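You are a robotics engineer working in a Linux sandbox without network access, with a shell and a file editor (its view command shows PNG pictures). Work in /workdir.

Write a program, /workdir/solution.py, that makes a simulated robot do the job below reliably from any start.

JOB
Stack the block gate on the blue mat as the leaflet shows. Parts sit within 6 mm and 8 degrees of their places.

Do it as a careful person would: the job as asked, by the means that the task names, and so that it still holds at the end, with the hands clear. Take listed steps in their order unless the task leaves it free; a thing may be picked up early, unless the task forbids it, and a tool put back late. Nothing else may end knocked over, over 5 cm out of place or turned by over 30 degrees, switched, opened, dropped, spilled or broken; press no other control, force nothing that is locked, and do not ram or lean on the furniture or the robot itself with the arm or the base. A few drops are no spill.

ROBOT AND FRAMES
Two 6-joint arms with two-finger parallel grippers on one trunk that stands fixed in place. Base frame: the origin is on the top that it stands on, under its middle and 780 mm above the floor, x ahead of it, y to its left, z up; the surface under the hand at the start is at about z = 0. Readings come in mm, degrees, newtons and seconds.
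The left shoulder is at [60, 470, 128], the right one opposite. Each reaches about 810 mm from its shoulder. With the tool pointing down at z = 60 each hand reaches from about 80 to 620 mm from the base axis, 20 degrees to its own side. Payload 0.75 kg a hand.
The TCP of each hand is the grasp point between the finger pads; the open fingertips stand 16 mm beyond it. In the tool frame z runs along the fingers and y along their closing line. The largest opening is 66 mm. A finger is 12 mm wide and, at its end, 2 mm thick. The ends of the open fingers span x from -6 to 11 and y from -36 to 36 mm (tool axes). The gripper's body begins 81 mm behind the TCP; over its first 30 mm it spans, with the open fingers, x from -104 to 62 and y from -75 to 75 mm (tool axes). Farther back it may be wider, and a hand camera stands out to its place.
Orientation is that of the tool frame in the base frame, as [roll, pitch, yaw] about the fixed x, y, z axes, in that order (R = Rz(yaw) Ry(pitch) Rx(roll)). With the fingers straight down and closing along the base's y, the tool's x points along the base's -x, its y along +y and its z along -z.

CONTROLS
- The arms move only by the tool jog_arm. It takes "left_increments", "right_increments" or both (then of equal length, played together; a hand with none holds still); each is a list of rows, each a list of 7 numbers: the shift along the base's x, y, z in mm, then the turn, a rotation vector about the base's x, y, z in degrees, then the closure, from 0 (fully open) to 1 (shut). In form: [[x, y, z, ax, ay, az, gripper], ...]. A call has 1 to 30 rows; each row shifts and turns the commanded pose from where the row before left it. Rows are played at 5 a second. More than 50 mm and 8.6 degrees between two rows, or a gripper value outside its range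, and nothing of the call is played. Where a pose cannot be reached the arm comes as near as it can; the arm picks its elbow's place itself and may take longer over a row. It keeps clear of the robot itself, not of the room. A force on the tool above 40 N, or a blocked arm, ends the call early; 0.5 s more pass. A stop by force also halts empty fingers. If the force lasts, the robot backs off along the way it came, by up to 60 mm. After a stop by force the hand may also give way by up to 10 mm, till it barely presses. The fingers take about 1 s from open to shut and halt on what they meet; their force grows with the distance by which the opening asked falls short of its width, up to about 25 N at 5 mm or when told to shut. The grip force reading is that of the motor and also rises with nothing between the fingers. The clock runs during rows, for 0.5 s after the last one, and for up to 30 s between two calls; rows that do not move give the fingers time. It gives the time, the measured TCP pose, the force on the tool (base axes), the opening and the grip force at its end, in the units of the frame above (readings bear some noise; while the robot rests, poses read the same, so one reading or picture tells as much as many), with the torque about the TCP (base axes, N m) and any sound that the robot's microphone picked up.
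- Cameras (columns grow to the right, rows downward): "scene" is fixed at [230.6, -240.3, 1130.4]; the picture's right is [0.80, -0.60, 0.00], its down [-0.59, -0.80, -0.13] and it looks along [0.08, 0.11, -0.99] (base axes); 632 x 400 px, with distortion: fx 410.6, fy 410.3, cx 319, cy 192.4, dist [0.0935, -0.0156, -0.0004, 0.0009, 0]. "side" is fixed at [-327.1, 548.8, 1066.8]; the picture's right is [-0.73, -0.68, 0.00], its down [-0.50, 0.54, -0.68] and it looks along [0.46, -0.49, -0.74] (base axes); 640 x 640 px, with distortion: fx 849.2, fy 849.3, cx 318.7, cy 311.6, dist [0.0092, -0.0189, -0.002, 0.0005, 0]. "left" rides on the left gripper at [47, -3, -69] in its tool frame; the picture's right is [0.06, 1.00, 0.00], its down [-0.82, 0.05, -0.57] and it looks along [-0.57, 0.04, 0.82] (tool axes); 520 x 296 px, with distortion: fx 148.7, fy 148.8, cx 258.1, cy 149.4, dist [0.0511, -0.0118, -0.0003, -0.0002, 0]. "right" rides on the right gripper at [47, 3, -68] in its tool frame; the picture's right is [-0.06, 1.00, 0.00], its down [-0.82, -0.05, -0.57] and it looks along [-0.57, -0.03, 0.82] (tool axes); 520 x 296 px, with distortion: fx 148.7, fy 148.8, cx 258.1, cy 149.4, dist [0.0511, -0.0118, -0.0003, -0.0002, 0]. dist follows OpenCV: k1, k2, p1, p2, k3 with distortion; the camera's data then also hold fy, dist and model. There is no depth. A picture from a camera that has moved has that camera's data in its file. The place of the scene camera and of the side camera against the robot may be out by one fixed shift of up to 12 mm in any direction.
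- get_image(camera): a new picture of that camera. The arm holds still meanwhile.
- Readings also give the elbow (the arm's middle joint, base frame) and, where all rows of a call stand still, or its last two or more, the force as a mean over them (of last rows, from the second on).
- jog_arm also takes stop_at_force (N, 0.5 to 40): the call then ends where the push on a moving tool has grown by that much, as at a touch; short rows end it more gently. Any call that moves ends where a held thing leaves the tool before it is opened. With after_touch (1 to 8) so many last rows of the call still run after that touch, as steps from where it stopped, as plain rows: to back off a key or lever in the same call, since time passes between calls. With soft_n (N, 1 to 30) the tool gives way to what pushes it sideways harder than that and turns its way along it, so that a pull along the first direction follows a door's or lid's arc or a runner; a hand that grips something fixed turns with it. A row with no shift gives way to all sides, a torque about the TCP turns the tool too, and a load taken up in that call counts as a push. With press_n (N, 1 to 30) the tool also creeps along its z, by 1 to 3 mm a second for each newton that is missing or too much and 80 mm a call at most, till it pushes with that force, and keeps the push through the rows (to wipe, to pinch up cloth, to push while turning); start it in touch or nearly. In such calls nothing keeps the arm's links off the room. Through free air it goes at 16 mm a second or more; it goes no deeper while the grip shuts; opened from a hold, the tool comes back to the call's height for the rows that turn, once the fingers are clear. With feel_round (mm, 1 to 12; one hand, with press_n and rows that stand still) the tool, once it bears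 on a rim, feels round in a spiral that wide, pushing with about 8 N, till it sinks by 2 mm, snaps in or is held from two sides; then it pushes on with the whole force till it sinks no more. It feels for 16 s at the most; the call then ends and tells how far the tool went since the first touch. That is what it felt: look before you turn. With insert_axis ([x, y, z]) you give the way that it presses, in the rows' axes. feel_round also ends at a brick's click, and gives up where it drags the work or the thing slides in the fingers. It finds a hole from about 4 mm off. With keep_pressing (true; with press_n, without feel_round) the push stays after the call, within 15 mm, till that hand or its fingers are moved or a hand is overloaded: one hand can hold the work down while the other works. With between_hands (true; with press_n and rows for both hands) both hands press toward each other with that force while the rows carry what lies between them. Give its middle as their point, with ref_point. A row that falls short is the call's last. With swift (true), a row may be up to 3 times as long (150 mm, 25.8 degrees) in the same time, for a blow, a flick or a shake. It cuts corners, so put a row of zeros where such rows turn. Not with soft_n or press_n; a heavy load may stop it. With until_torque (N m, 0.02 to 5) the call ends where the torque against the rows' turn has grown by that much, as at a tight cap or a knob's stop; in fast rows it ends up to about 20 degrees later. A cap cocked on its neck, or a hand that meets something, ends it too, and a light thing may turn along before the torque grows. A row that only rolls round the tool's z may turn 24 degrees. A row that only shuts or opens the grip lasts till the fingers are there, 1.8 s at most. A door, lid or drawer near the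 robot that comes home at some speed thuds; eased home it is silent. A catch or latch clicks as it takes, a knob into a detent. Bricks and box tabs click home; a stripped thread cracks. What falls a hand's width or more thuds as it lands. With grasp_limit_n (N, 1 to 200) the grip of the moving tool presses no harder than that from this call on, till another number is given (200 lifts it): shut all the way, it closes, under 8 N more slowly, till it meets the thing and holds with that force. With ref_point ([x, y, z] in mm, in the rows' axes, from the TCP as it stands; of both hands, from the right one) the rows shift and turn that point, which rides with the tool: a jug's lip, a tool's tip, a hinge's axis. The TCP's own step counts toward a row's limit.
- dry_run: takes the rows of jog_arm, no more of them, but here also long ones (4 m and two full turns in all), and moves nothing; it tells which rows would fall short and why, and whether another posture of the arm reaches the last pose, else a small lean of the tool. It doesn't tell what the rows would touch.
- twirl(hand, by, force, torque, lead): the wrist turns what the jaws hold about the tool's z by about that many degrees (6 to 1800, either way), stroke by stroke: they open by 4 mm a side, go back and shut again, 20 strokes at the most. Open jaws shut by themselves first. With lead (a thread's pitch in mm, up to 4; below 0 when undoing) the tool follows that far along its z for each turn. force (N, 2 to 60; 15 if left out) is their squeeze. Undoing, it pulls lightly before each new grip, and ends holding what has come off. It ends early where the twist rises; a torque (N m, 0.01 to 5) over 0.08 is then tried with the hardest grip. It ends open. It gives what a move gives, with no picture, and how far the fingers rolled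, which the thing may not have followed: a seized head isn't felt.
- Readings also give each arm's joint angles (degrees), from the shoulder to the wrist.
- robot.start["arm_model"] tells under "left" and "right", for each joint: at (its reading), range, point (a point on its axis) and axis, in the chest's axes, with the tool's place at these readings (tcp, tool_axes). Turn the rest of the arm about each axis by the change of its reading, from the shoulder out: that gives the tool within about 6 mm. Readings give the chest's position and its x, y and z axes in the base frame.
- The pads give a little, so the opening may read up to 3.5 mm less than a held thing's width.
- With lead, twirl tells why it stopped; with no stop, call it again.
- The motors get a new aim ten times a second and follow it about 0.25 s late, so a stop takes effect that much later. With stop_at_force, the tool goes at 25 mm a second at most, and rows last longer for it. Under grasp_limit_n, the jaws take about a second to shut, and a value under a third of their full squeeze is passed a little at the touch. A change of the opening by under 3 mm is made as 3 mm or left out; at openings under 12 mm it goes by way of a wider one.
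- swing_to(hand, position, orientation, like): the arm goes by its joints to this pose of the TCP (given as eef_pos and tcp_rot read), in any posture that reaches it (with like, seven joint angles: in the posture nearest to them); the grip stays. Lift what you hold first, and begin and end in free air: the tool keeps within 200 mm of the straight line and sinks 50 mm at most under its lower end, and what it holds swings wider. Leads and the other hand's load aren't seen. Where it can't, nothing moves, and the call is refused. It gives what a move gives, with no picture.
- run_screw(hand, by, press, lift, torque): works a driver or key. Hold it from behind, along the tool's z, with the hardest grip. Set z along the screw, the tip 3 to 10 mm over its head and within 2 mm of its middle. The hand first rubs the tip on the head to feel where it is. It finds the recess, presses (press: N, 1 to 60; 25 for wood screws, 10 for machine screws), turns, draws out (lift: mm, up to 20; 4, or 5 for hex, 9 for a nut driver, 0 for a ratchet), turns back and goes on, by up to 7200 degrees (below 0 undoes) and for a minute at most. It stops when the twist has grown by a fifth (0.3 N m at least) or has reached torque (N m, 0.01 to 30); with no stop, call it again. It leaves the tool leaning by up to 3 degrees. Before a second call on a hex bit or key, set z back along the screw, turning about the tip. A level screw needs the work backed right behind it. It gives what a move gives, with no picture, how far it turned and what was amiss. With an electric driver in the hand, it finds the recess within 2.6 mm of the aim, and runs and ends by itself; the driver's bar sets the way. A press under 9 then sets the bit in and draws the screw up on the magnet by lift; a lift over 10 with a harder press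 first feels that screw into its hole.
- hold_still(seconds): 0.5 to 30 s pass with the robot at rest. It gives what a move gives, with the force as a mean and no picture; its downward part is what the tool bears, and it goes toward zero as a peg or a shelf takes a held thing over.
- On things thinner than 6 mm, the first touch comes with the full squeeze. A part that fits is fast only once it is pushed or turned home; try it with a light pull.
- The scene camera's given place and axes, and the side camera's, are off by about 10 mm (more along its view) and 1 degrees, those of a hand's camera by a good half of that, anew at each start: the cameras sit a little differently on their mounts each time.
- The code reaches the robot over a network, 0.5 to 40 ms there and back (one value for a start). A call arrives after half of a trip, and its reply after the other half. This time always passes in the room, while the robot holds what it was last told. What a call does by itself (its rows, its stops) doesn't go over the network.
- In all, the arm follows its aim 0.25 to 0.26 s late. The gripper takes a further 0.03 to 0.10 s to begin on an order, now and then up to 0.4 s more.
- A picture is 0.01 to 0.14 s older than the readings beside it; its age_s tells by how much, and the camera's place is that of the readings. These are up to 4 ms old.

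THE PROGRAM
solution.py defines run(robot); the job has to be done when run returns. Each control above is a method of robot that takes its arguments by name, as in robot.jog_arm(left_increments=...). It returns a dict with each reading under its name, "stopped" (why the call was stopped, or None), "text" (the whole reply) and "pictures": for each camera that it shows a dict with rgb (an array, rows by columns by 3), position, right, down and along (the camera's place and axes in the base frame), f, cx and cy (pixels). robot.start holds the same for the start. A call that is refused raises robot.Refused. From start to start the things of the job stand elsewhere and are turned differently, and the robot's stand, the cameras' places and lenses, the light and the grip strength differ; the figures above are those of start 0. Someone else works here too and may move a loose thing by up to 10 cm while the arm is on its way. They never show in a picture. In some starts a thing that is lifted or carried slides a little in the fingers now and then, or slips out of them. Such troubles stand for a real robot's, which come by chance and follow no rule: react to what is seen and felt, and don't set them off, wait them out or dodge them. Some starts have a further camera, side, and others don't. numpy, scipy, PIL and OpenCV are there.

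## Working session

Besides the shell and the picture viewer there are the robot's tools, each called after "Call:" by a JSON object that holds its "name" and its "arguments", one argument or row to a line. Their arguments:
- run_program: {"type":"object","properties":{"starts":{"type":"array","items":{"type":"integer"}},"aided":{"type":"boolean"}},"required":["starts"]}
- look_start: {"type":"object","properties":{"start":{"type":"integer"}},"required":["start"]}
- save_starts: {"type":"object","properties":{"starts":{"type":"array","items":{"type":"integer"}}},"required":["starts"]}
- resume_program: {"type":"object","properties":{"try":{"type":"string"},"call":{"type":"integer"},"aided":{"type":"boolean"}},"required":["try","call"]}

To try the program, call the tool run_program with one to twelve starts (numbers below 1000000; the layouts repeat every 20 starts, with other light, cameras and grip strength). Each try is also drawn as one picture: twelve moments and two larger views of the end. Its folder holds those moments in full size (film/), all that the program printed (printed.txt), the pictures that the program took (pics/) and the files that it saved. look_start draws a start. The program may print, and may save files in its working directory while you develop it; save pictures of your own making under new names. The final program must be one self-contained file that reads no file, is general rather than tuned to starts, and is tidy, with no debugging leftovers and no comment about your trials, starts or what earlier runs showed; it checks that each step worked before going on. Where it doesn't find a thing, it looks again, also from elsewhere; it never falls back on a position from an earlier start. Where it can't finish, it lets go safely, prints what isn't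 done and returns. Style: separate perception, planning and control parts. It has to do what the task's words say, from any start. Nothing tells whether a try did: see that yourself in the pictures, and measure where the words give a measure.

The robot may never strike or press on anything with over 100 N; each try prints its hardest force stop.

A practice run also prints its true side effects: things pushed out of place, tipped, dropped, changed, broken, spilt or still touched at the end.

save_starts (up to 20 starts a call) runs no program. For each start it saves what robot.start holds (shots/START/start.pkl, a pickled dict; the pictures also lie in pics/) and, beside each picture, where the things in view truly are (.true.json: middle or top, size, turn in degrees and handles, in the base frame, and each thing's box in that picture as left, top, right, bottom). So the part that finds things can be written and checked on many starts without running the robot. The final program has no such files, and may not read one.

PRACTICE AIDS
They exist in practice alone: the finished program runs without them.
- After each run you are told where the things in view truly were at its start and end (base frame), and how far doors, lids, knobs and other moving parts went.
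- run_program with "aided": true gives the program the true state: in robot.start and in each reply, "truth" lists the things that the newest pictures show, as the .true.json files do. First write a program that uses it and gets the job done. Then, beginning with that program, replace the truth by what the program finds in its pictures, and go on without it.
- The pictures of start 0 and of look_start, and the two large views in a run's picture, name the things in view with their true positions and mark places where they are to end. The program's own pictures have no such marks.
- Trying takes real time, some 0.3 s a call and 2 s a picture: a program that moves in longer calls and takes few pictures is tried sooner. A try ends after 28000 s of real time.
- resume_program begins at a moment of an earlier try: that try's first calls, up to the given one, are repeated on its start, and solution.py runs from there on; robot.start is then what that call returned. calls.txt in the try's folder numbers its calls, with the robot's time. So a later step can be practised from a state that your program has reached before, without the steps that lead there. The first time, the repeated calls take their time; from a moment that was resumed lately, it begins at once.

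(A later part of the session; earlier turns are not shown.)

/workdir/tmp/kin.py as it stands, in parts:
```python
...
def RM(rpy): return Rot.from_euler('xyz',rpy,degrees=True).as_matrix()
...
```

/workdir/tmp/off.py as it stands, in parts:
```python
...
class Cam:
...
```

```bash
cd /workdir; cat tmp/off.py; cat tmp/a2.py; cat tmp/a5.py | head -60; cat tmp/truth.py
```

```text
import sys;sys.path.insert(0,'/workdir/tmp')
from kin import *
import cv2,itertools
from scipy.ndimage import map_coordinates
class Cam:
    def __init__(s,p):
        s.p=np.array(p['position'],float);u,_,v=np.linalg.svd(np.array([p['right'],p['down'],p['along']]).T);s.R=u@v
        s.f=np.array([p['f'],p['fy']]);s.c=np.array([p['cx'],p['cy']]);s.d=p['dist'];s.rgb=p['rgb']
    def proj(s,X,p=None,R=None):
        p=s.p if p is None else p;R=s.R if R is None else R
        Y=(X-p)@R;z=np.maximum(Y[...,2],1);x=Y[...,0]/z;y=Y[...,1]/z;r=np.minimum(x*x+y*y,4.5);k1,k2,p1,p2,_=s.d
        k=1+k1*r+k2*r*r
        return np.stack([x*k+2*p1*x*y+p2*(r+2*x*x),y*k+p1*(r+2*y*y)+2*p2*x*y],-1)*s.f+s.c
def member(rgb):
    a=rgb.astype(np.float32);r,g,b=a[...,0],a[...,1],a[...,2];m=np.maximum(a.max(-1),1)
    S=lambda x,w:np.clip(x/w+.5,0,1)
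    return {'green':S((g-b)/(m+10)+.02,.2)*S((g-r)/(m+10)-.25,.2),
     'purple':S((r-g)/(m+10)-.2,.2)*S((b-g)/(m+10)-.2,.15),
     'red':S((r-g)/(m+10)-.6,.15)*S((g-b)/(m+10)+.2,.15),
     'orange':S((r-b)/(m+10)-.5,.15)*S((g-b)/(m+10)-.08,.1)*S((r-g)/(m+10)-.35,.1),
     'blue':S((b-g)/(m+10)-.35,.15)*S(.22-np.abs(g-r)/(m+10),.12)*S(150-m,30)*S(m-25,10)}
EDG=[(a,s1,s2) for a in range(3) for s1 in(-1,1) for s2 in(-1,1)]
def samples(cam,p,R,c,Rb,h,step=2.5):
    e=(p-c)@Rb;out=[]
    for k,(a,s1,s2) in enumerate(EDG):
        b1,b2=(a+1)%3,(a+2)%3
        f1=(s1*e[b1]-h[b1])/np.linalg.norm(e);f2=(s2*e[b2]-h[b2])/np.linalg.norm(e)
        if f1<=0 and f2<=0:continue
        sil=not(f1>0 and f2>0)
        m=np.zeros(3);m[b1]=s1*h[b1];m[b2]=s2*h[b2];d=np.zeros(3);d[a]=h[a]
        u=cam.proj(c+np.array([m-d,m+d])@Rb.T,p,R);l=np.linalg.norm(u[1]-u[0])
        if l<6 or l>400:continue
        # skip edges of faces seen edge-on
        w=min(abs(f1)*2*h[b2],abs(f2)*2*h[b1])*cam.f[0]/np.linalg.norm(e)
        if w<2.5 and (not sil): continue
        t=np.linspace(-1+4/l,1-4/l,max(2,int((l-4)/step)))
        for tt in t: out.append((*(m+tt*d),a,k,sil,len(t)))
    return np.array(out)
def blocked(X,p,boxes,skip):
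    o=np.zeros(len(X),bool)
    for j,(c,Rb,h) in enumerate(boxes):
        if j==skip:continue
        a=(p-c)@Rb;d=(X-p)@Rb+1e-9;t1=(-h-2-a)/d;t2=(h+2-a)/d
        tn=np.minimum(t1,t2).max(1);tf=np.maximum(t1,t2).min(1);o|=(tn<tf)&(tn<1)&(tf>0)
    return o
def Rz(a):return rv([0,0,a])
def colour(n): 
    for c in('green','purple','red','orange','blue'):
        if c in n:return c
def measure(cam,img,M,p,R,things,boxes,rng):
    out=[]
    H,W=img.shape[:2]
    for j,(c,Rb,h) in enumerate(boxes):
        col=things[j]
        if col is None or ((c-p)@R)[2]<30 or np.linalg.norm(c-p)>450:continue
        u=cam.proj(c,p,R)
        if not(-20<u[0]<W+20 and -20<u[1]<H+20):continue
        S=samples(cam,p,R,c,Rb,h)
        if not len(S):continue
        X=c+S[:,:3]@Rb.T;U=cam.proj(X,p,R);T=cam.proj(X+Rb.T[S[:,3].astype(int)]*.1,p,R)-U;T/=np.linalg.norm(T,axis=1)[:,None]
        N=np.c_[T[:,1],-T[:,0]];N*=np.sign(((U-u)*N).sum(1))[:,None]
        ok=~blocked(X,p,boxes,j)&(U>4).all(1)&(U[:,0]<W-5)&(U[:,1]<H-5)
        if rng>2.1: ok&=S[:,5]>0
        if ok.sum()<5:continue
        S,X,U,T,N=S[ok],X[ok],U[ok],T[ok],N[ok]
        s=np.arange(-rng-2,rng+2.01,.5);P=(U[:,None]+N[:,None]*s[None,:,None]).astype(np.float32)
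        smp=lambda im:sum(cv2.remap(im,P+(T*k)[:,None].astype(np.float32),None,cv2.INTER_CUBIC) for k in(-1,0,1))/3
        C=smp(img);m=smp(M[col]).clip(0,1);mat=smp(M['dark'])
        G=np.linalg.norm(C[:,5:-3]-C[:,3:-5],axis=2);mi=m[:,:-8];mo=m[:,8:]
        sc=G*mi*np.where(S[:,5:6]>0,(1.15-mo)*(1-mat[:,8:]),mo)
        pk=np.zeros_like(G,bool);pk[:,1:-1]=(G[:,1:-1]>=G[:,:-2])&(G[:,1:-1]>G[:,2:])
        sc=sc*pk;i=sc.argmax(1).clip(1,G.shape[1]-2);r=np.arange(len(i))
        a,b,cc=G[r,i-1],G[r,i],G[r,i+1];off=s[4:-4][i]+.25*(a-cc)/np.minimum(a-2*b+cc,-1e-6)
        g=sc[r,i]>6
        out.append((j,S[g],U[g]+N[g]*off[g,None],N[g],len(S)))
    return out
def fit(pic,truth,lin=False):
    cam=Cam(pic);M=member(cv2.GaussianBlur(cam.rgb,(0,0),.7));img=cam.rgb.astype(np.float32)
    M['dark']=(cv2.GaussianBlur(cam.rgb,(0,0),.7).max(-1)<35).astype(np.float32)
    if lin: img=(img/255)**2.2*400
    boxes=[(np.array(t['centre']),Rz(np.radians(t['yaw'])),np.array(t['size'])/2) for t in truth]
    things=[None if 'peg' in t['name'] else colour(t['name']) for t in truth]
    # coarse
    best=(-1,);H,W=img.shape[:2];Mb={k:cv2.GaussianBlur(v,(0,0),4) for k,v in M.items()}
    J=[j for j in range(len(boxes)) if things[j]];C=np.array([boxes[j][0] for j in J])
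    for ax,ay,az in itertools.product(np.arange(-8,8.1,1),np.arange(-6,6.1,1),(-3,0,3)):
        R=cam.R@rv(np.radians([ax,ay,az]));U=cam.proj(C,cam.p,R).round().astype(int)
        sc=sum(Mb[things[j]][u[1],u[0]] for j,u in zip(J,U) if 0<=u[0]<W and 0<=u[1]<H)-.002*(ax*ax+ay*ay+az*az)
        if sc>best[0]:best=(sc,R)
    p,R=cam.p.copy(),best[1]
    for rng in(10,8,6,4,3,2,1.5,1.5):
        ms=measure(cam,img,M,p,R,things,boxes,rng)
        if not ms:return None
        X=np.vstack([boxes[j][0]+S[:,:3]@boxes[j][1].T for j,S,U,N,n in ms]);U=np.vstack([m[2] for m in ms]);N=np.vstack([m[3] for m in ms])
        for it in range(4):
            f=lambda d:((cam.proj(X,p+d[:3],rv(d[3:])@R)-U)*N).sum(1)
            r=f(np.zeros(6));Jm=np.array([(f(e)-r)/e.sum() for e in np.diag([.01]*3+[1e-4]*3)]).T
            w=1/(1+(r/(rng*.35))**2);P0=np.diag([1/15**2]*3+[1/.08**2]*3)*2
            e0=np.r_[p-cam.p,Rot.from_matrix(R@cam.R.T).as_rotvec()]
            d=-np.linalg.solve(Jm.T@(Jm*w[:,None])+P0,Jm.T@(w*r)+P0@e0);p=p+d[:3];R=rv(d[3:])@R
    return dict(cam=cam,p=p,R=R,ms=ms,res=r,boxes=boxes,things=things)
def draw(F,sc=2):
    im=cv2.resize(F['cam'].rgb[:,:,::-1],None,fx=sc,fy=sc,interpolation=cv2.INTER_CUBIC)
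    for j,S,U,N,n in F['ms']:
        for u in F['cam'].proj(F['boxes'][j][0]+S[:,:3]@F['boxes'][j][1].T,F['p'],F['R']): cv2.circle(im,tuple(((u+.5)*sc).astype(int).tolist()),1,(0,255,255),-1)
    return im
def alltruth(L):
    T={}
    for n,k,r in L:
        for t in r.get('truth',[]):
            if 'size' in t and ('block' in t['name'] or 'peg' in t['name']) and t['size'][0]==30:T[tuple(t['centre'])]=t
    return list(T.values())
if __name__=='__main__':
    out={}
    for s in(1,3,6,11,12,15):
        L=pickle.load(open(f'runs/004_start{s}/log.pkl','rb'));T=alltruth(L);last=None;out[s]=[]
        for n,k,r in L:
            if 'left_eef_pos' in r:last=r
            if n=='get_image' and k['camera']!='scene':
                side=k['camera'];F=fit(r['pictures'][side],T);c=F['cam'];F['side']=side;F['read']={k:v for k,v in last.items() if k not in('pictures','truth')};out[s].append(F)
                Rt=RM(last[side+'_tcp_rot']);pt=np.array(last[side+'_eef_pos'])
                if s in(1,6):print(s,side[0],pt.round(),'mount',((c.p-pt)@Rt).round(1),'dp',(F['p']-c.p).round(1),'dr',Rot.from_matrix(F['R']@c.R.T).as_rotvec(degrees=True).round(1),len(F['res']),len(F['ms']),np.median(abs(F['res'])).round(2))
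    pickle.dump(out,open('tmp/fits.pkl','wb'))
    cv2.imwrite('tmp/a.png',np.vstack([np.hstack([draw(out[6][i],1.5),draw(out[6][i+1],1.5)]) for i in(2,6,10,16)]))
import sys;sys.path.insert(0,'/workdir/tmp')
from off import *
from scipy.optimize import least_squares
O=pickle.load(open('tmp/fits.pkl','rb'))
def G(F,K,model):
    side=F['side'];r=F['read'];c=F['cam'];q=np.radians(np.array(r[side+'_joint angles'])[IDX])
    pt=np.array(r[side+'_eef_pos']);Rt=RM(r[side+'_tcp_rot']);p,R,J=K.fk(q)
    def tw(v,w): return np.r_[v+np.cross(w,c.p-pt),w]
    cols=[];sg=[]
    for i in range(3):cols.append(np.r_[Rt[:,i],0,0,0]);sg.append(8)
    for i in range(3):cols.append(np.r_[0,0,0,Rt[:,i]]);sg.append(.015)
    if 'j' in model:
        for i in range(6):cols.append(tw(J[:3,i],J[3:,i]));sg.append(.04)
    if 's' in model:
        for i in (1,2,4):cols.append(tw(J[:3,i],J[3:,i])*J[2,i]/400);sg.append(.03)
    if 'b' in model:
        for i in range(3):cols.append(tw(np.zeros(3),np.eye(3)[i]));sg.append(.05)
    if 't' in model:
        for i in range(3):cols.append(np.r_[np.eye(3)[i],0,0,0]);sg.append(5)
    if 'l' in model:
        for i in range(3):
            for k in range(3):cols.append(np.r_[np.eye(3)[i]*(pt[k]-[350,0,100][k]),0,0,0]);sg.append(.01)
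    if 'r' in model:
        for i in range(3):
            for k in range(3):cols.append(tw(np.zeros(3),np.eye(3)[i]*(pt[k]-[350,0,100][k])));sg.append(5e-5)
    return np.array(cols).T,np.array(sg)
for s in O:
    st=pickle.load(open(f'shots/{s}/start.pkl','rb'))
    for side in('left','right'):
        K=Kin(st,side);Fs=[F for F in O[s] if F['side']==side];line=f'{s} {side[0]}'
        for F in Fs:
            cam=F['cam'];ms=F['ms'];b=F['boxes'];p,R=F['p'],F['R']
            X=np.vstack([b[j][0]+S[:,:3]@b[j][1].T for j,S,U,N,n in ms]);U=np.vstack([m[2] for m in ms]);N=np.vstack([m[3] for m in ms])
            f=lambda d:((cam.proj(X,p+d[:3],rv(d[3:])@R)-U)*N).sum(1)
            r=f(np.zeros(6));Jm=np.array([(f(e)-r)/e.sum() for e in np.diag([.01]*3+[1e-4]*3)]).T
            F['W']=np.linalg.cholesky(Jm.T@Jm/len(r)).T;F['e']=np.r_[p-cam.p,Rot.from_matrix(R@cam.R.T).as_rotvec()]
        for model in('j','js','jst','bt','btl','btlr','jsbt'):
            A=[];y=[]
            for F in Fs:
                g,sg=G(F,K,model);A.append(F['W']@g);y.append(F['W']@F['e'])
            A=np.vstack(A);y=np.concatenate(y);th=np.linalg.solve(A.T@A/.2**2+np.diag(1/sg**2),A.T@y/.2**2)
            rms=np.sqrt(((A@th-y)**2).sum()/len(Fs));line+=f' {model}:{rms:.2f}'
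            if model=='j':t1=th.copy();t1[3:]*=57.3
            if model=='bt':t2=th.copy();t2[3:9]*=57.3
        print(line,'\n     j',t1.round(1),'\n     bt',t2.round(1))
import sys;sys.path.insert(0,'tmp')
from kin import *
def qest(K,r,side):
    q0=np.radians(np.array(r[side+'_joint angles'])[IDX]);p,R,J=K.fk(q0)
    e=np.r_[np.array(r[side+'_eef_pos'])-p,Rot.from_matrix(RM(r[side+'_tcp_rot'])@R.T).as_rotvec()]
    w=np.r_[[1/.12]*3,[1/np.radians(.05)]*3];A=J*w[:,None]
    return q0+np.linalg.solve(A.T@A+np.eye(6)/np.radians(.04)**2,A.T@(e*w))
if __name__=='__main__':
 for s in(2,8,17):
  L=pickle.load(open(f'runs/005_start{s}/log.pkl','rb'));st=L[0][2]
  for side in('left','right'):
    K=Kin(st,side);prev=None;D=[]
    for n,k,r in L:
        if 'qc' in r:
            q=qest(K,r,side);qc=r['qc'][side]
            if prev is not None:
                D.append((np.degrees(q-prev[0]),np.degrees(qc-q),np.degrees(qc-prev[1]),r['n'][0]))
                if s==2 and side=='left' and len(D)<26:print(r['n'],'dcmd',D[-1][2],'dq',D[-1][0],'lag',D[-1][1])
            prev=(q,qc)
    for ph,sl in((0,slice(3,33)),(1,slice(44,None))):
      dq,lag,dc,n=map(np.array,zip(*D[sl]));line=f'{s} {side[0]} {ph}'
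      for j in range(6):
        m=(abs(dq[:,j])>.15)&(abs(dc[:,j])>.01)
        A=np.c_[np.ones(len(dq)),np.sign(dq[:,j])];c=np.linalg.lstsq(A[m],lag[m,j],rcond=None)[0]
        line+=' | %5.2f %5.2f (%.2f)'%(*c,np.std(A[m]@c-lag[m,j]))
      print(line)
import json,glob
def truth(i,d='shots'):
    T={}
    for f in glob.glob(f'/workdir/{d}/{i}/pics/*.true.json'):
        for t in json.load(open(f))['things']:
            T[(t['name'],tuple(t['centre']))]=t
    return list(T.values())
if __name__=='__main__':
  for i in range(20):
    T=truth(i)
    T.sort(key=lambda t:(t['name'],t['centre'][1]))
    print(i,len(T))
    import itertools
    for n,g in itertools.groupby(T,key=lambda t:t['name']):
        print('   ',n,[(int(t['centre'][0]),int(t['centre'][1]),int(t['centre'][2]),int(t.get('yaw',0)),t.get('tilt')) for t in g])
```

View /workdir/start0/pics/000_scene.png

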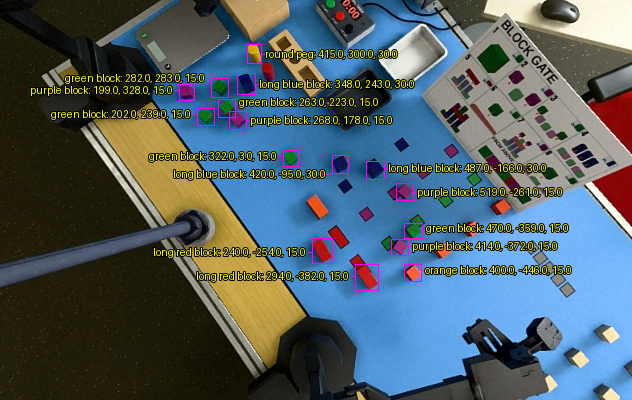

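```bash
cd /workdir; cat solution.py; python3 -c "
import pickle,cv2,numpy as np
L=pickle.load(open('runs/004_start6/log.pkl','rb'))
ims=[r['pictures'][k['camera']]['rgb'] for n,k,r in L if n=='get_image' and k['camera']!='scene']
print(len(ims))
sel=[ims[i] for i in (0,1,4,5,8,9,12,13,16,17,20,21)]
cv2.imwrite('tmp/a.png',np.vstack([np.hstack(sel[i:i+3]) for i in range(0,12,3)])[:,:,::-1])
print(L[0][2]['truth'][:3])
print(L[0][2].keys())
print(L[0][2]['arm_model']['right'])
"
```

```text
import numpy as np, pickle, time
from scipy.spatial.transform import Rotation as Rot
LOG=[]
class Rec:
    def __init__(s,robot): s.r=robot; s.last=robot.start; LOG.append(('start',{},dict(robot.start)))
    def __getattr__(s,n):
        f=getattr(s.r,n)
        def g(**k):
            t=time.time(); r=f(**k); r=dict(r); r['wall']=time.time()-t
            LOG.append((n,k,r))
            if 'left_eef_pos' in r: s.last=r
            return r
        return g
def save(): pickle.dump(LOG,open('log.pkl','wb'))
def RM(rpy): return Rot.from_euler('xyz',rpy,degrees=True).as_matrix()
def down(yaw): return Rot.from_euler('z',yaw,degrees=True).as_matrix()@np.diag([-1,1,-1.])
class Arm:
    def __init__(s,rb,side):
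        s.rb=rb;s.side=side;s.p=np.array(rb.last[side+'_eef_pos'],float);s.R=RM(rb.last[side+'_tcp_rot']);s.g=0
    def go(s,p=None,R=None,g=None,step=30,hold=0,**k):
        p=s.p if p is None else np.array(p,float);R=s.R if R is None else R
        if g is not None:s.g=g
        d=p-s.p;w=Rot.from_matrix(R@s.R.T).as_rotvec(degrees=True)
        n=int(max(1,np.ceil(np.linalg.norm(d)/step),np.ceil(np.linalg.norm(w)/7)))
        rows=[[*map(float,d/n),*map(float,w/n),s.g]]*n+[[0,0,0,0,0,0,s.g]]*hold
        for i in range(0,len(rows),30):
            r=s.rb.jog_arm(**{s.side+'_increments':rows[i:i+30]},**k)
        s.p=p;s.R=R
        e=np.array(r[s.side+'_eef_pos'])-p;ew=Rot.from_matrix(RM(r[s.side+'_tcp_rot'])@R.T).as_rotvec(degrees=True)
        print(s.side,'t%.1f'%r['t'],'cmd',p.round(1),'err',e.round(1),ew.round(1),'F',r[s.side+'_contact_force'],'w',r[s.side+'_grip_width'],r[s.side+'_grip_force'],r['stopped'],list(r.get('pictures',{})),'%.2f'%r['wall'])
        LOG[-1][2]['cmd']=(s.side,p.copy(),R.copy())
        return r
    def pic(s):
        r=s.rb.get_image(camera=s.side); print('pic',list(r.keys()),'%.2f'%r['wall']); return r
import numpy as np,pickle
from scipy.spatial.transform import Rotation as Rot
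np.set_printoptions(suppress=True,linewidth=200,precision=2)
def RM(rpy): return Rot.from_euler('xyz',rpy,degrees=True).as_matrix()
def rv(w): return Rot.from_rotvec(w).as_matrix()
IDX=[0,1,3,4,5,6]
class Kin:
    def __init__(s,start,side):
        m=start['arm_model'][side]
        s.at=np.radians(np.array(m['at'])[IDX]); s.pt=np.array(m['point'])[IDX]+start['chest position']
        s.ax=np.array(m['axis'])[IDX]; s.ax/=np.linalg.norm(s.ax,axis=1)[:,None]
        s.p0=np.array(m['tcp'])+start['chest position']
        u,_,v=np.linalg.svd(np.array(m['tool_axes']).T); s.R0=u@v
    def fk(s,q):
        R=np.eye(3);t=np.zeros(3);A=[];P=[]
        for i in range(6):
            A.append(R@s.ax[i]);P.append(R@s.pt[i]+t)
            r=rv(s.ax[i]*(q[i]-s.at[i])); t=t+R@(s.pt[i]-r@s.pt[i]); R=R@r
        p=R@s.p0+t;A=np.array(A);P=np.array(P)
        return p,R@s.R0,np.vstack([np.cross(A,p-P).T,A.T])
    def ik(s,p,R,q):
        q=np.array(q,float)
        for _ in range(30):
            pp,RR,J=s.fk(q); e=np.r_[p-pp,Rot.from_matrix(R@RR.T).as_rotvec()]
            d=np.linalg.solve(J,e); q+=np.clip(d,-.3,.3)
            if abs(d).max()<1e-7:break
        return q
def run(robot):
    rb=Rec(robot);rng=np.random.default_rng(1)
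    try:
        S=('left','right');K={s:Kin(robot.start,s) for s in S};C={};Q={}
        def move(tg,n,hold=0,g=0):
            rows={}
            for s in S:
                rr=[]
                for i in range(1,n+1):
                    p,R,_=K[s].fk(Q[s]+(tg[s]-Q[s])*i/n)
                    rr.append([*map(float,p-C[s][0]),*map(float,Rot.from_matrix(R@C[s][1].T).as_rotvec(degrees=True)),g]);C[s]=(p,R)
                rows[s+'_increments']=rr+[[0,0,0,0,0,0,g]]*hold;Q[s]=tg[s].copy()
            r=rb.jog_arm(**rows);r['qc']={s:Q[s].copy() for s in S};r['n']=(n,hold)
        for s,p in(('left',[280,200,200]),('right',[400,-300,200])):
            r=rb.swing_to(hand=s,position=p,orientation=[180,0,180]);C[s]=(np.array(p,float),down(0))
            Q[s]=K[s].ik(*C[s],np.radians(np.array(r[s+'_joint angles'])[IDX]))
        for phase in range(2):
            P={'left':([310,40,150],-90) if phase==0 else ([230,250,130],-40),'right':([450,-300,130],20) if phase==0 else ([310,0,120],90)}
            q0={s:K[s].ik(np.array(P[s][0],float),down(P[s][1]),Q[s]) for s in S}
            if phase==1: move({'left':q0['left'],'right':Q['right']},10)
            move(q0,16)
            for k in range(3): move(q0,1)
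            for k in range(22):
                tg={s:q0[s]+np.radians(rng.uniform(-1,1,6)*[.8,2,2.5,1,1.5,1.5]) for s in S}
                move(tg,1+k%2*2)
                if k%3==0: move(tg,1)
            if phase==0:
                for g in(0,.27,.55,.8,0):
                    move(q0,1,3,g);rb.get_image(camera='left');rb.get_image(camera='right')
    finally: save()
28
[{'name': 'green block', 'centre': [308.0, 13.0, 15.0], 'size': [30.0, 30.0, 30.0], 'yaw': 174.0, 'tilt': 0, 'foot_top_z': [0.0, 30.0]}, {'name': 'purple block', 'centre': [447.0, -380.0, 15.0], 'size': [30.0, 30.0, 30.0], 'yaw': 180.0, 'tilt': 0, 'foot_top_z': [0.0, 30.0]}, {'name': 'purple block', 'centre': [336.0, -218.0, 15.0], 'size': [30.0, 30.0, 30.0], 'yaw': 180.0, 'tilt': 0, 'foot_top_z': [0.0, 30.0]}]
dict_keys(['stopped', 'text', 't', 'left_eef_pos', 'left_tcp_rot', 'left_contact_force', 'left_wrist_torque', 'left_grip_width', 'left_grip_force', 'left_joint angles', 'left_elbow', 'right_eef_pos', 'right_tcp_rot', 'right_contact_force', 'right_wrist_torque', 'right_grip_width', 'right_grip_force', 'right_joint angles', 'right_elbow', 'chest position', 'chest axes', 'truth', 'pictures', 'arm_model'])
{'at': [55.18, 34.53, 0.0, 40.63, 0.08, 105.89, 54.86], 'range': [[-175.0, 175.0], [-104.0, 70.0], [0.0, 0.0], [2.0, 178.0], [-175.0, 175.0], [-105.0, 126.0], [-175.0, 175.0]], 'point': [[60.0, -470.0, -48.0], [60.0, -470.0, 0.0], [60.0, -470.0, 0.0], [185.1, -290.1, 213.4], [295.5, -131.4, 264.7], [350.7, -52.1, 290.3], [349.5, -53.6, 185.5]], 'axis': [[0.0, 0.0, 1.0], [-0.8209, 0.5711, 0.0], [0.0, 0.0, 0.0], [-0.8209, 0.5711, 0.0], [0.552, 0.7935, 0.2561], [-0.8211, 0.5708, 0.0014], [-0.0117, -0.0143, -0.9998]], 'slides': [False, False, False, False, False, False, False], 'tcp': [348.5, -54.9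, 90.6], 'tool_axes': [[-0.9999, -0.0051, 0.0109], [-0.0052, 0.9999, -0.0143], [-0.0109, -0.0143, -0.9998]]}
```

View /workdir/tmp/a.png

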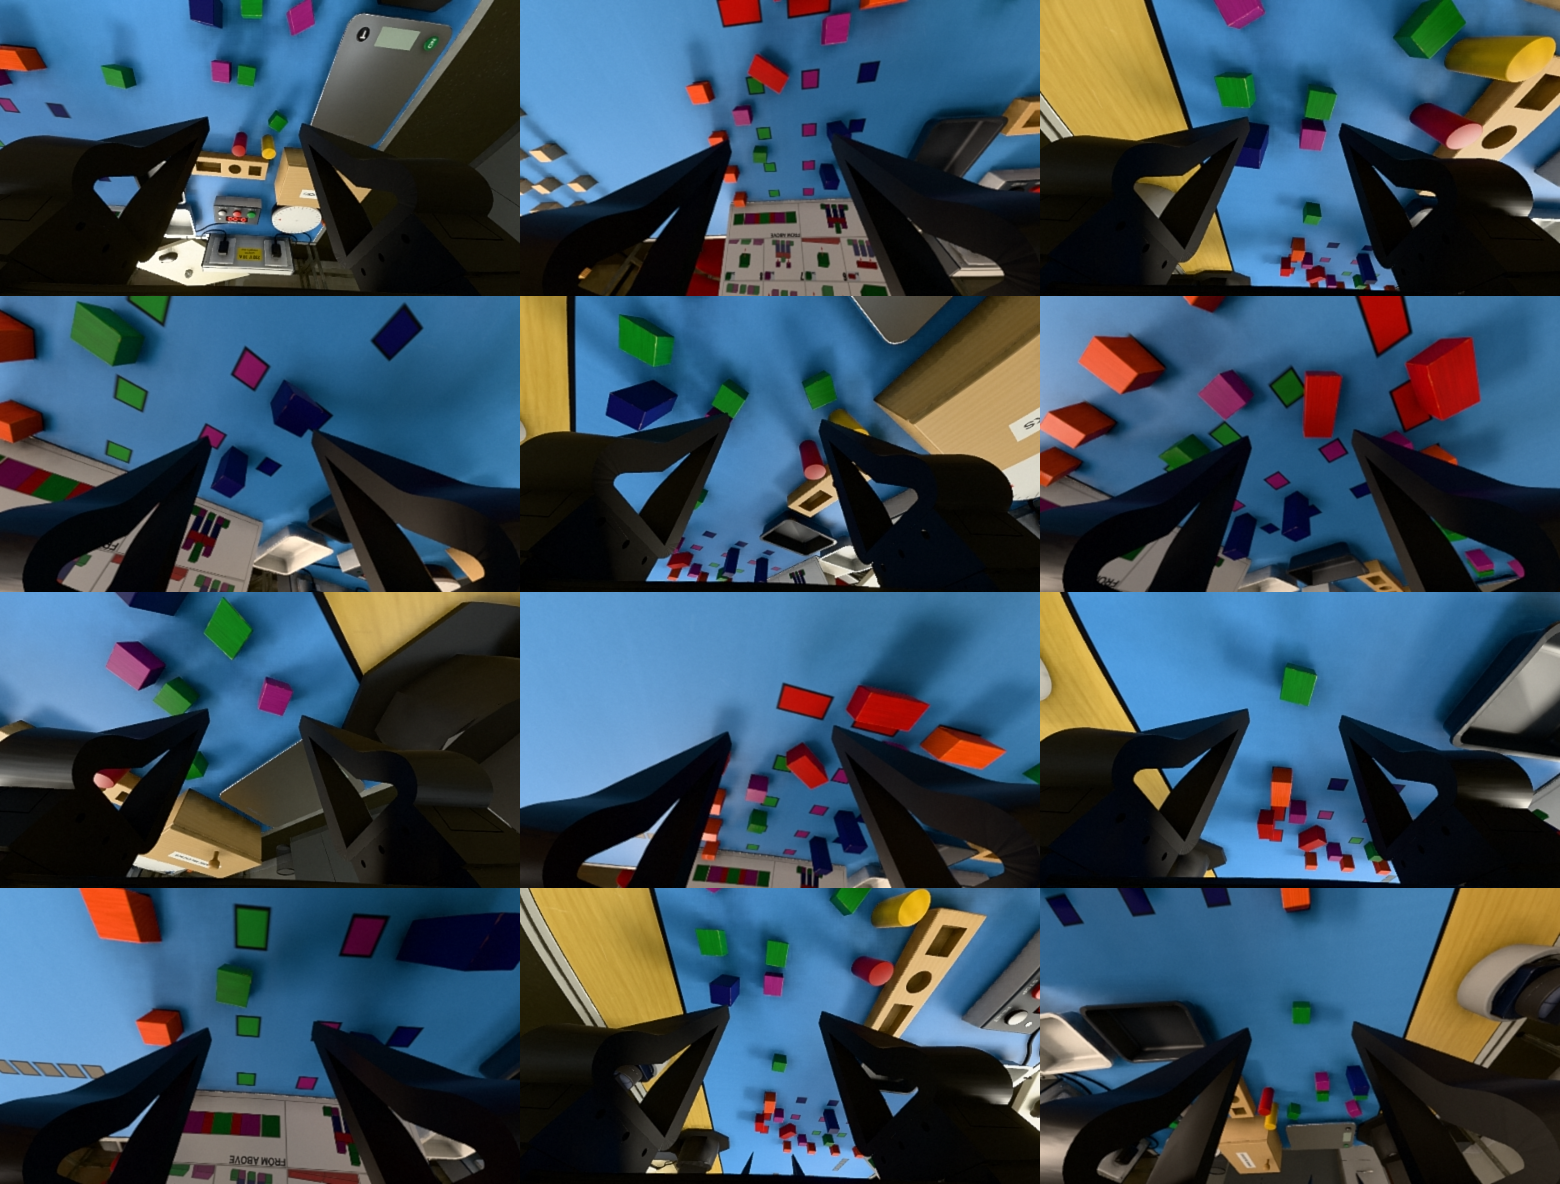

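View /workdir/tmp/leaf.png

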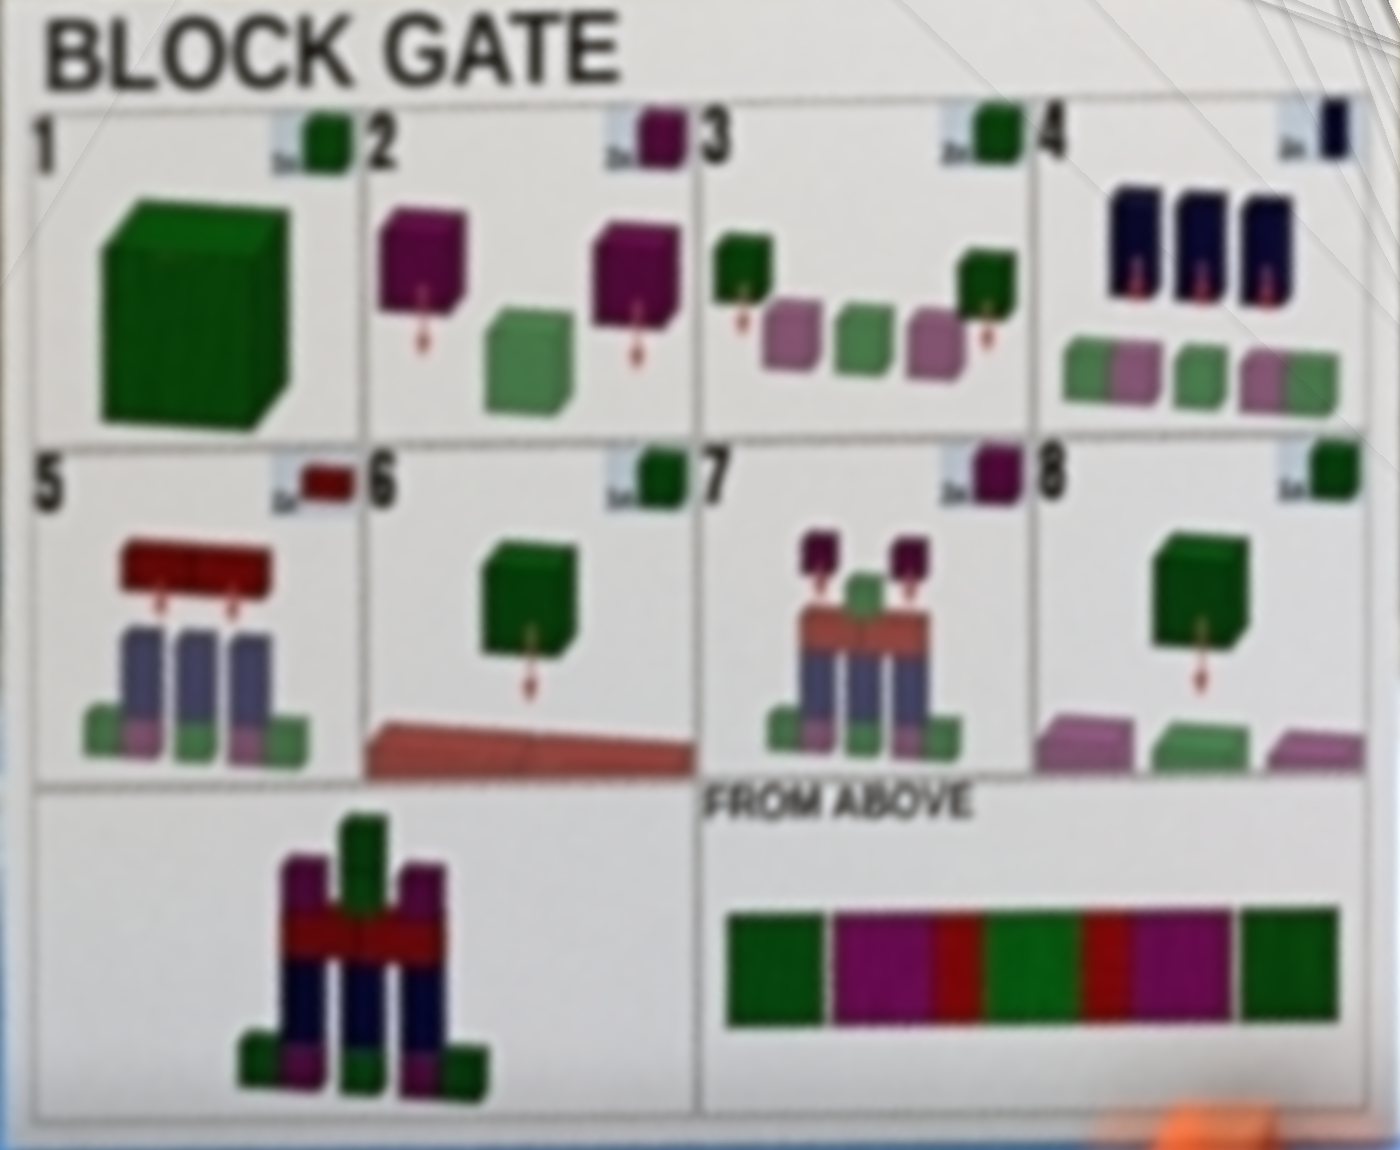

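```bash
cd /workdir; python3 tmp/truth.py | head -60; ls shots/0/pics; python3 -c "
import json
d=json.load(open('shots/0/pics/'+sorted(__import__('os').listdir('shots/0/pics'))[-1]))
print(d.keys()); print({k:v for k,v in d.items() if k!='things'})"
```

```text
0 16
    green block [(470, -359, 15, -180, 0), (322, 3, 15, -180, 0), (263, 223, 15, -175, 0), (202, 239, 15, -169, 0), (282, 283, 15, -168, 0)]
    long blue block [(487, -166, 30, 179, 0), (420, -95, 30, 170, 0), (348, 243, 30, 168, 0)]
    long red block [(294, -382, 15, 178, 0), (240, -254, 15, 174, 0)]
    orange block [(400, -446, 15, -179, 0)]
    purple block [(414, -372, 15, -160, 0), (519, -261, 15, -167, 0), (268, 178, 15, -173, 0), (199, 328, 15, 153, 0)]
    round peg [(415, 300, 30, 180, 0)]
1 16
    green block [(532, -323, 15, 177, 0), (312, 31, 15, 177, 0), (321, 212, 15, -153, 0), (170, 251, 15, -174, 0), (265, 254, 15, -178, 0)]
    long blue block [(374, -174, 30, -144, 0), (511, -160, 30, -155, 0), (340, 278, 30, 159, 0)]
    long red block [(318, -335, 15, -166, 0), (436, -171, 15, -157, 0)]
    orange block [(400, -446, 15, -179, 0), (500, -446, 15, 179, 0)]
    purple block [(462, -328, 15, 151, 0), (396, -315, 15, -161, 0), (267, 210, 15, -176, 0), (165, 309, 15, -143, 0)]
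2 16
    green block [(505, -374, 15, 155, 0), (304, 3, 15, 175, 0), (174, 161, 15, -157, 0), (349, 185, 15, 160, 0), (268, 227, 15, 179, 0)]
    long blue block [(562, -198, 30, -171, 0), (490, -160, 30, -132, 0), (343, 282, 30, -169, 0)]
    long red block [(249, -357, 15, -178, 0), (362, -340, 15, 157, 0)]
    purple block [(551, -301, 15, 157, 0), (415, -237, 15, 175, 0), (268, 183, 15, -179, 0), (254, 319, 15, 172, 0)]
    round peg [(415, 235, 30, 180, 0), (415, 300, 30, 180, 0)]
3 16
    green block [(513, -365, 15, -155, 0), (277, 16, 15, 169, 0), (190, 231, 15, -161, 0), (263, 243, 15, 174, 0), (280, 311, 15, -179, 0)]
    long blue block [(585, -256, 30, -150, 0), (379, -105, 30, -155, 0), (321, 239, 30, 174, 0)]
    long orange block [(301, -152, 15, -179, 0)]
    long red block [(301, -435, 15, -148, 0), (372, -336, 15, -155, 0)]
    purple block [(434, -328, 15, 170, 0), (467, -261, 15, 165, 0), (259, 199, 15, 176, 0), (205, 320, 15, 171, 0)]
    round peg [(415, 235, 30, 180, 0)]
4 16
    green block [(504, -317, 15, -178, 0), (293, 13, 15, 173, 0), (314, 184, 15, 173, 0), (265, 239, 15, 177, 0), (196, 264, 15, 170, 0)]
    long blue block [(502, -167, 30, 151, 0), (369, -114, 30, -149, 0), (350, 298, 30, -166, 0)]
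    long orange block [(301, -152, 15, -179, 0)]
    long red block [(405, -351, 15, 159, 0), (236, -270, 15, 175, 0)]
    purple block [(457, -283, 15, -178, 0), (367, -230, 15, 172, 0), (264, 195, 15, 179, 0), (286, 300, 15, -169, 0)]
    round peg [(415, 235, 30, 180, 0)]
5 16
    green block [(504, -339, 15, -154, 0), (265, -4, 15, -170, 0), (268, 188, 15, 158, 0), (169, 203, 15, -165, 0), (199, 279, 15, 154, 0)]
    long blue block [(568, -247, 30, 171, 0), (365, -134, 30, 177, 0), (342, 219, 30, 170, 0)]
    long orange block [(301, -152, 15, -179, 0)]
    long red block [(281, -365, 15, 179, 0), (369, -335, 15, 175, 0)]
    purple block [(312, -237, 15, 142, 0), (441, -174, 15, 171, 0), (181, 160, 15, -163, 0), (277, 309, 15, 177, 0)]
    round peg [(415, 235, 30, 180, 0)]
6 16
    green block [(544, -362, 15, 172, 0), (308, 13, 15, 174, 0), (276, 239, 15, 178, 0), (183, 240, 15, -175, 0), (358, 312, 15, 153, 0)]
    long blue block [(610, -206, 30, 173, 0), (498, -197, 30, -174, 0), (201, 180, 30, 177, 0)]
    long orange block [(301, -152, 15, -179, 0)]
    long red block [(381, -320, 15, 143, 0), (278, -272, 15, -177, 0)]
    purple block [(447, -380, 15, 180, 0), (336, -218, 15, 180, 0), (275, 194, 15, -180, 0), (191, 313, 15, -150, 0)]
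    round peg [(415, 300, 30, 180, 0)]
7 16
    green block [(480, -303, 15, 157, 0), (324, 11, 15, 179, 0), (193, 197, 15, -151, 0), (272, 232, 15, -177, 0), (274, 287, 15, -170, 0)]
    long blue block [(353, -254, 30, -169, 0), (505, -184, 30, 162, 0), (361, 291, 30, -173, 0)]
    long red block [(279, -372, 15, 178, 0), (398, -367, 15, 157, 0)]
    purple block [(404, -301, 15, -178, 0), (413, -184, 15, -155, 0), (275, 188, 15, -175, 0), (187, 321, 15, -179, 0)]
    round peg [(415, 235, 30, 180, 0), (415, 300, 30, 180, 0)]
8 16
    green block [(521, -394, 15, 161, 0), (317, 17, 15, 175, 0), (203, 175, 15, -144, 0), (278, 241, 15, -180, 0), (223, 297, 15, -157, 0)]
    long blue block [(355, -145, 30, -165, 0), (469, -125, 30, -144, 0), (385, 177, 30, 170, 0)]
    long red block [(266, -387, 15, 166, 0), (402, -325, 15, -149, 0)]
    purple block [(552, -271, 15, -174, 0), (433, -243, 15, 161, 0), (278, 197, 15, -178, 0), (286, 291, 15, 177, 0)]
    round peg [(415, 235, 30, 180, 0), (415, 300, 30, 180, 0)]
9 16
000_left.json
000_left.png
000_left.true.json
000_right.json
000_right.png
000_right.true.json
000_scene.json
000_scene.png
000_scene.true.json
000_side.json
000_side.png
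000_side.true.json
dict_keys(['time_s', 'things'])
{'time_s': 0.0}Exception ignored on flushing sys.stdout:
BrokenPipeError: [Errno 32] Broken pipe
```

```bash
cd /workdir; cat > tmp/f1.py <<'E'
import sys;sys.path.insert(0,'tmp')
from off import *
out=[]
for s in(1,3,6,11,12,15):
    L=pickle.load(open(f'runs/004_start{s}/log.pkl','rb'))
    for side in('left','right'):
        ims=[];ms=[]
        for n,k,r in L:
            if 'left_eef_pos' in r:last=r
            if n=='get_image' and k['camera']==side:
                P=r['pictures'][side];c=Cam(P);Rt=RM(last[side+'_tcp_rot']);pt=np.array(last[side+'_eef_pos'])
                ims.append(P['rgb']);ms.append(((c.p-pt)@Rt,Rt.T@c.R,last[side+'_grip_width']))
        m=np.median([x[0] for x in ms],0);R=Rot.from_matrix([x[1] for x in ms]).mean().as_matrix()
        P={k:v for k,v in P.items() if k!='rgb'}
        out.append(dict(s=s,side=side,ims=ims,m=m,R=R,P=P,w=ms[0][2]))
        print(s,side,m,np.std([x[0] for x in ms],0),R.T.ravel(),P['f'],P['cx'],P['cy'],P['dist'],ms[0][2])
pickle.dump(out,open('tmp/fing.pkl','wb'))
def show(o):
    a=np.max(o['ims'],0)[90:296,100:420]
    return cv2.resize(((a/255.)**.6*255).astype(np.uint8),None,fx=2.5,fy=2.5,interpolation=cv2.INTER_CUBIC)
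cv2.imwrite('tmp/a.png',np.vstack([np.hstack([show(out[i]),show(out[i+1])]) for i in(0,4)])[:,:,::-1])
E
python3 tmp/f1.py
```

```text
1 left [ 46.98  -2.83 -68.6 ] [0.16 0.13 0.18] [ 0.06  1.    0.   -0.82  0.05 -0.58 -0.57  0.03  0.82] 148.7 258.1 149.4 [ 0.05 -0.01 -0.   -0.    0.  ] 66.1
1 right [ 46.18   3.39 -68.84] [0.54 0.53 0.16] [-0.06  1.    0.   -0.82 -0.05 -0.57 -0.57 -0.04  0.82] 148.7 258.1 149.4 [ 0.05 -0.01 -0.   -0.    0.  ] 66.1
3 left [ 47.07  -2.87 -68.46] [0.15 0.13 0.19] [ 0.06  1.    0.   -0.82  0.05 -0.58 -0.57  0.03  0.82] 148.7 258.1 149.4 [ 0.05 -0.01 -0.   -0.    0.  ] 65.9
3 right [ 47.05   3.45 -68.75] [0.46 0.23 0.15] [-0.06  1.    0.   -0.82 -0.05 -0.57 -0.57 -0.03  0.82] 148.7 258.1 149.4 [ 0.05 -0.01 -0.   -0.    0.  ] 65.9
6 left [ 45.69  -2.82 -66.57] [0.16 0.16 0.2 ] [ 0.06  1.   -0.   -0.82  0.05 -0.57 -0.57  0.03  0.82] 148.7 258.1 149.4 [ 0.05 -0.01 -0.   -0.    0.  ] 66.0
6 right [ 46.98   2.21 -68.6 ] [0.51 0.41 0.21] [-0.06  1.   -0.   -0.82 -0.05 -0.58 -0.57 -0.03  0.82] 148.7 258.1 149.4 [ 0.05 -0.01 -0.   -0.    0.  ] 66.0
11 left [ 47.46  -2.99 -68.03] [0.15 0.14 0.13] [ 0.06  1.   -0.   -0.82  0.05 -0.57 -0.57  0.04  0.82] 148.7 258.1 149.4 [ 0.05 -0.01 -0.   -0.    0.  ] 66.1
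11 right [ 46.49   1.82 -68.89] [0.53 0.52 0.16] [-0.06  1.   -0.   -0.82 -0.05 -0.58 -0.57 -0.03  0.82] 148.7 258.1 149.4 [ 0.05 -0.01 -0.   -0.    0.  ] 66.1
12 left [ 46.96  -2.82 -68.62] [0.22 0.15 0.16] [ 0.06  1.   -0.   -0.82  0.05 -0.57 -0.57  0.03  0.82] 148.7 258.1 149.4 [ 0.05 -0.01 -0.   -0.    0.  ] 66.1
12 right [ 46.47   3.12 -68.77] [0.29 0.46 0.2 ] [-0.06  1.   -0.   -0.82 -0.05 -0.58 -0.57 -0.04  0.82] 148.7 258.1 149.4 [ 0.05 -0.01 -0.   -0.    0.  ] 66.1
15 left [ 47.    -2.78 -68.65] [0.16 0.12 0.17] [ 0.06  1.   -0.   -0.82  0.05 -0.57 -0.57  0.03  0.82] 148.7 258.1 149.4 [ 0.05 -0.01 -0.   -0.    0.  ] 66.0
15 right [ 46.35   2.76 -68.75] [0.2  0.64 0.21] [-0.06  1.   -0.   -0.82 -0.05 -0.58 -0.57 -0.03  0.82] 148.7 258.1 149.4 [ 0.05 -0.01 -0.   -0.    0.  ] 66.0
```

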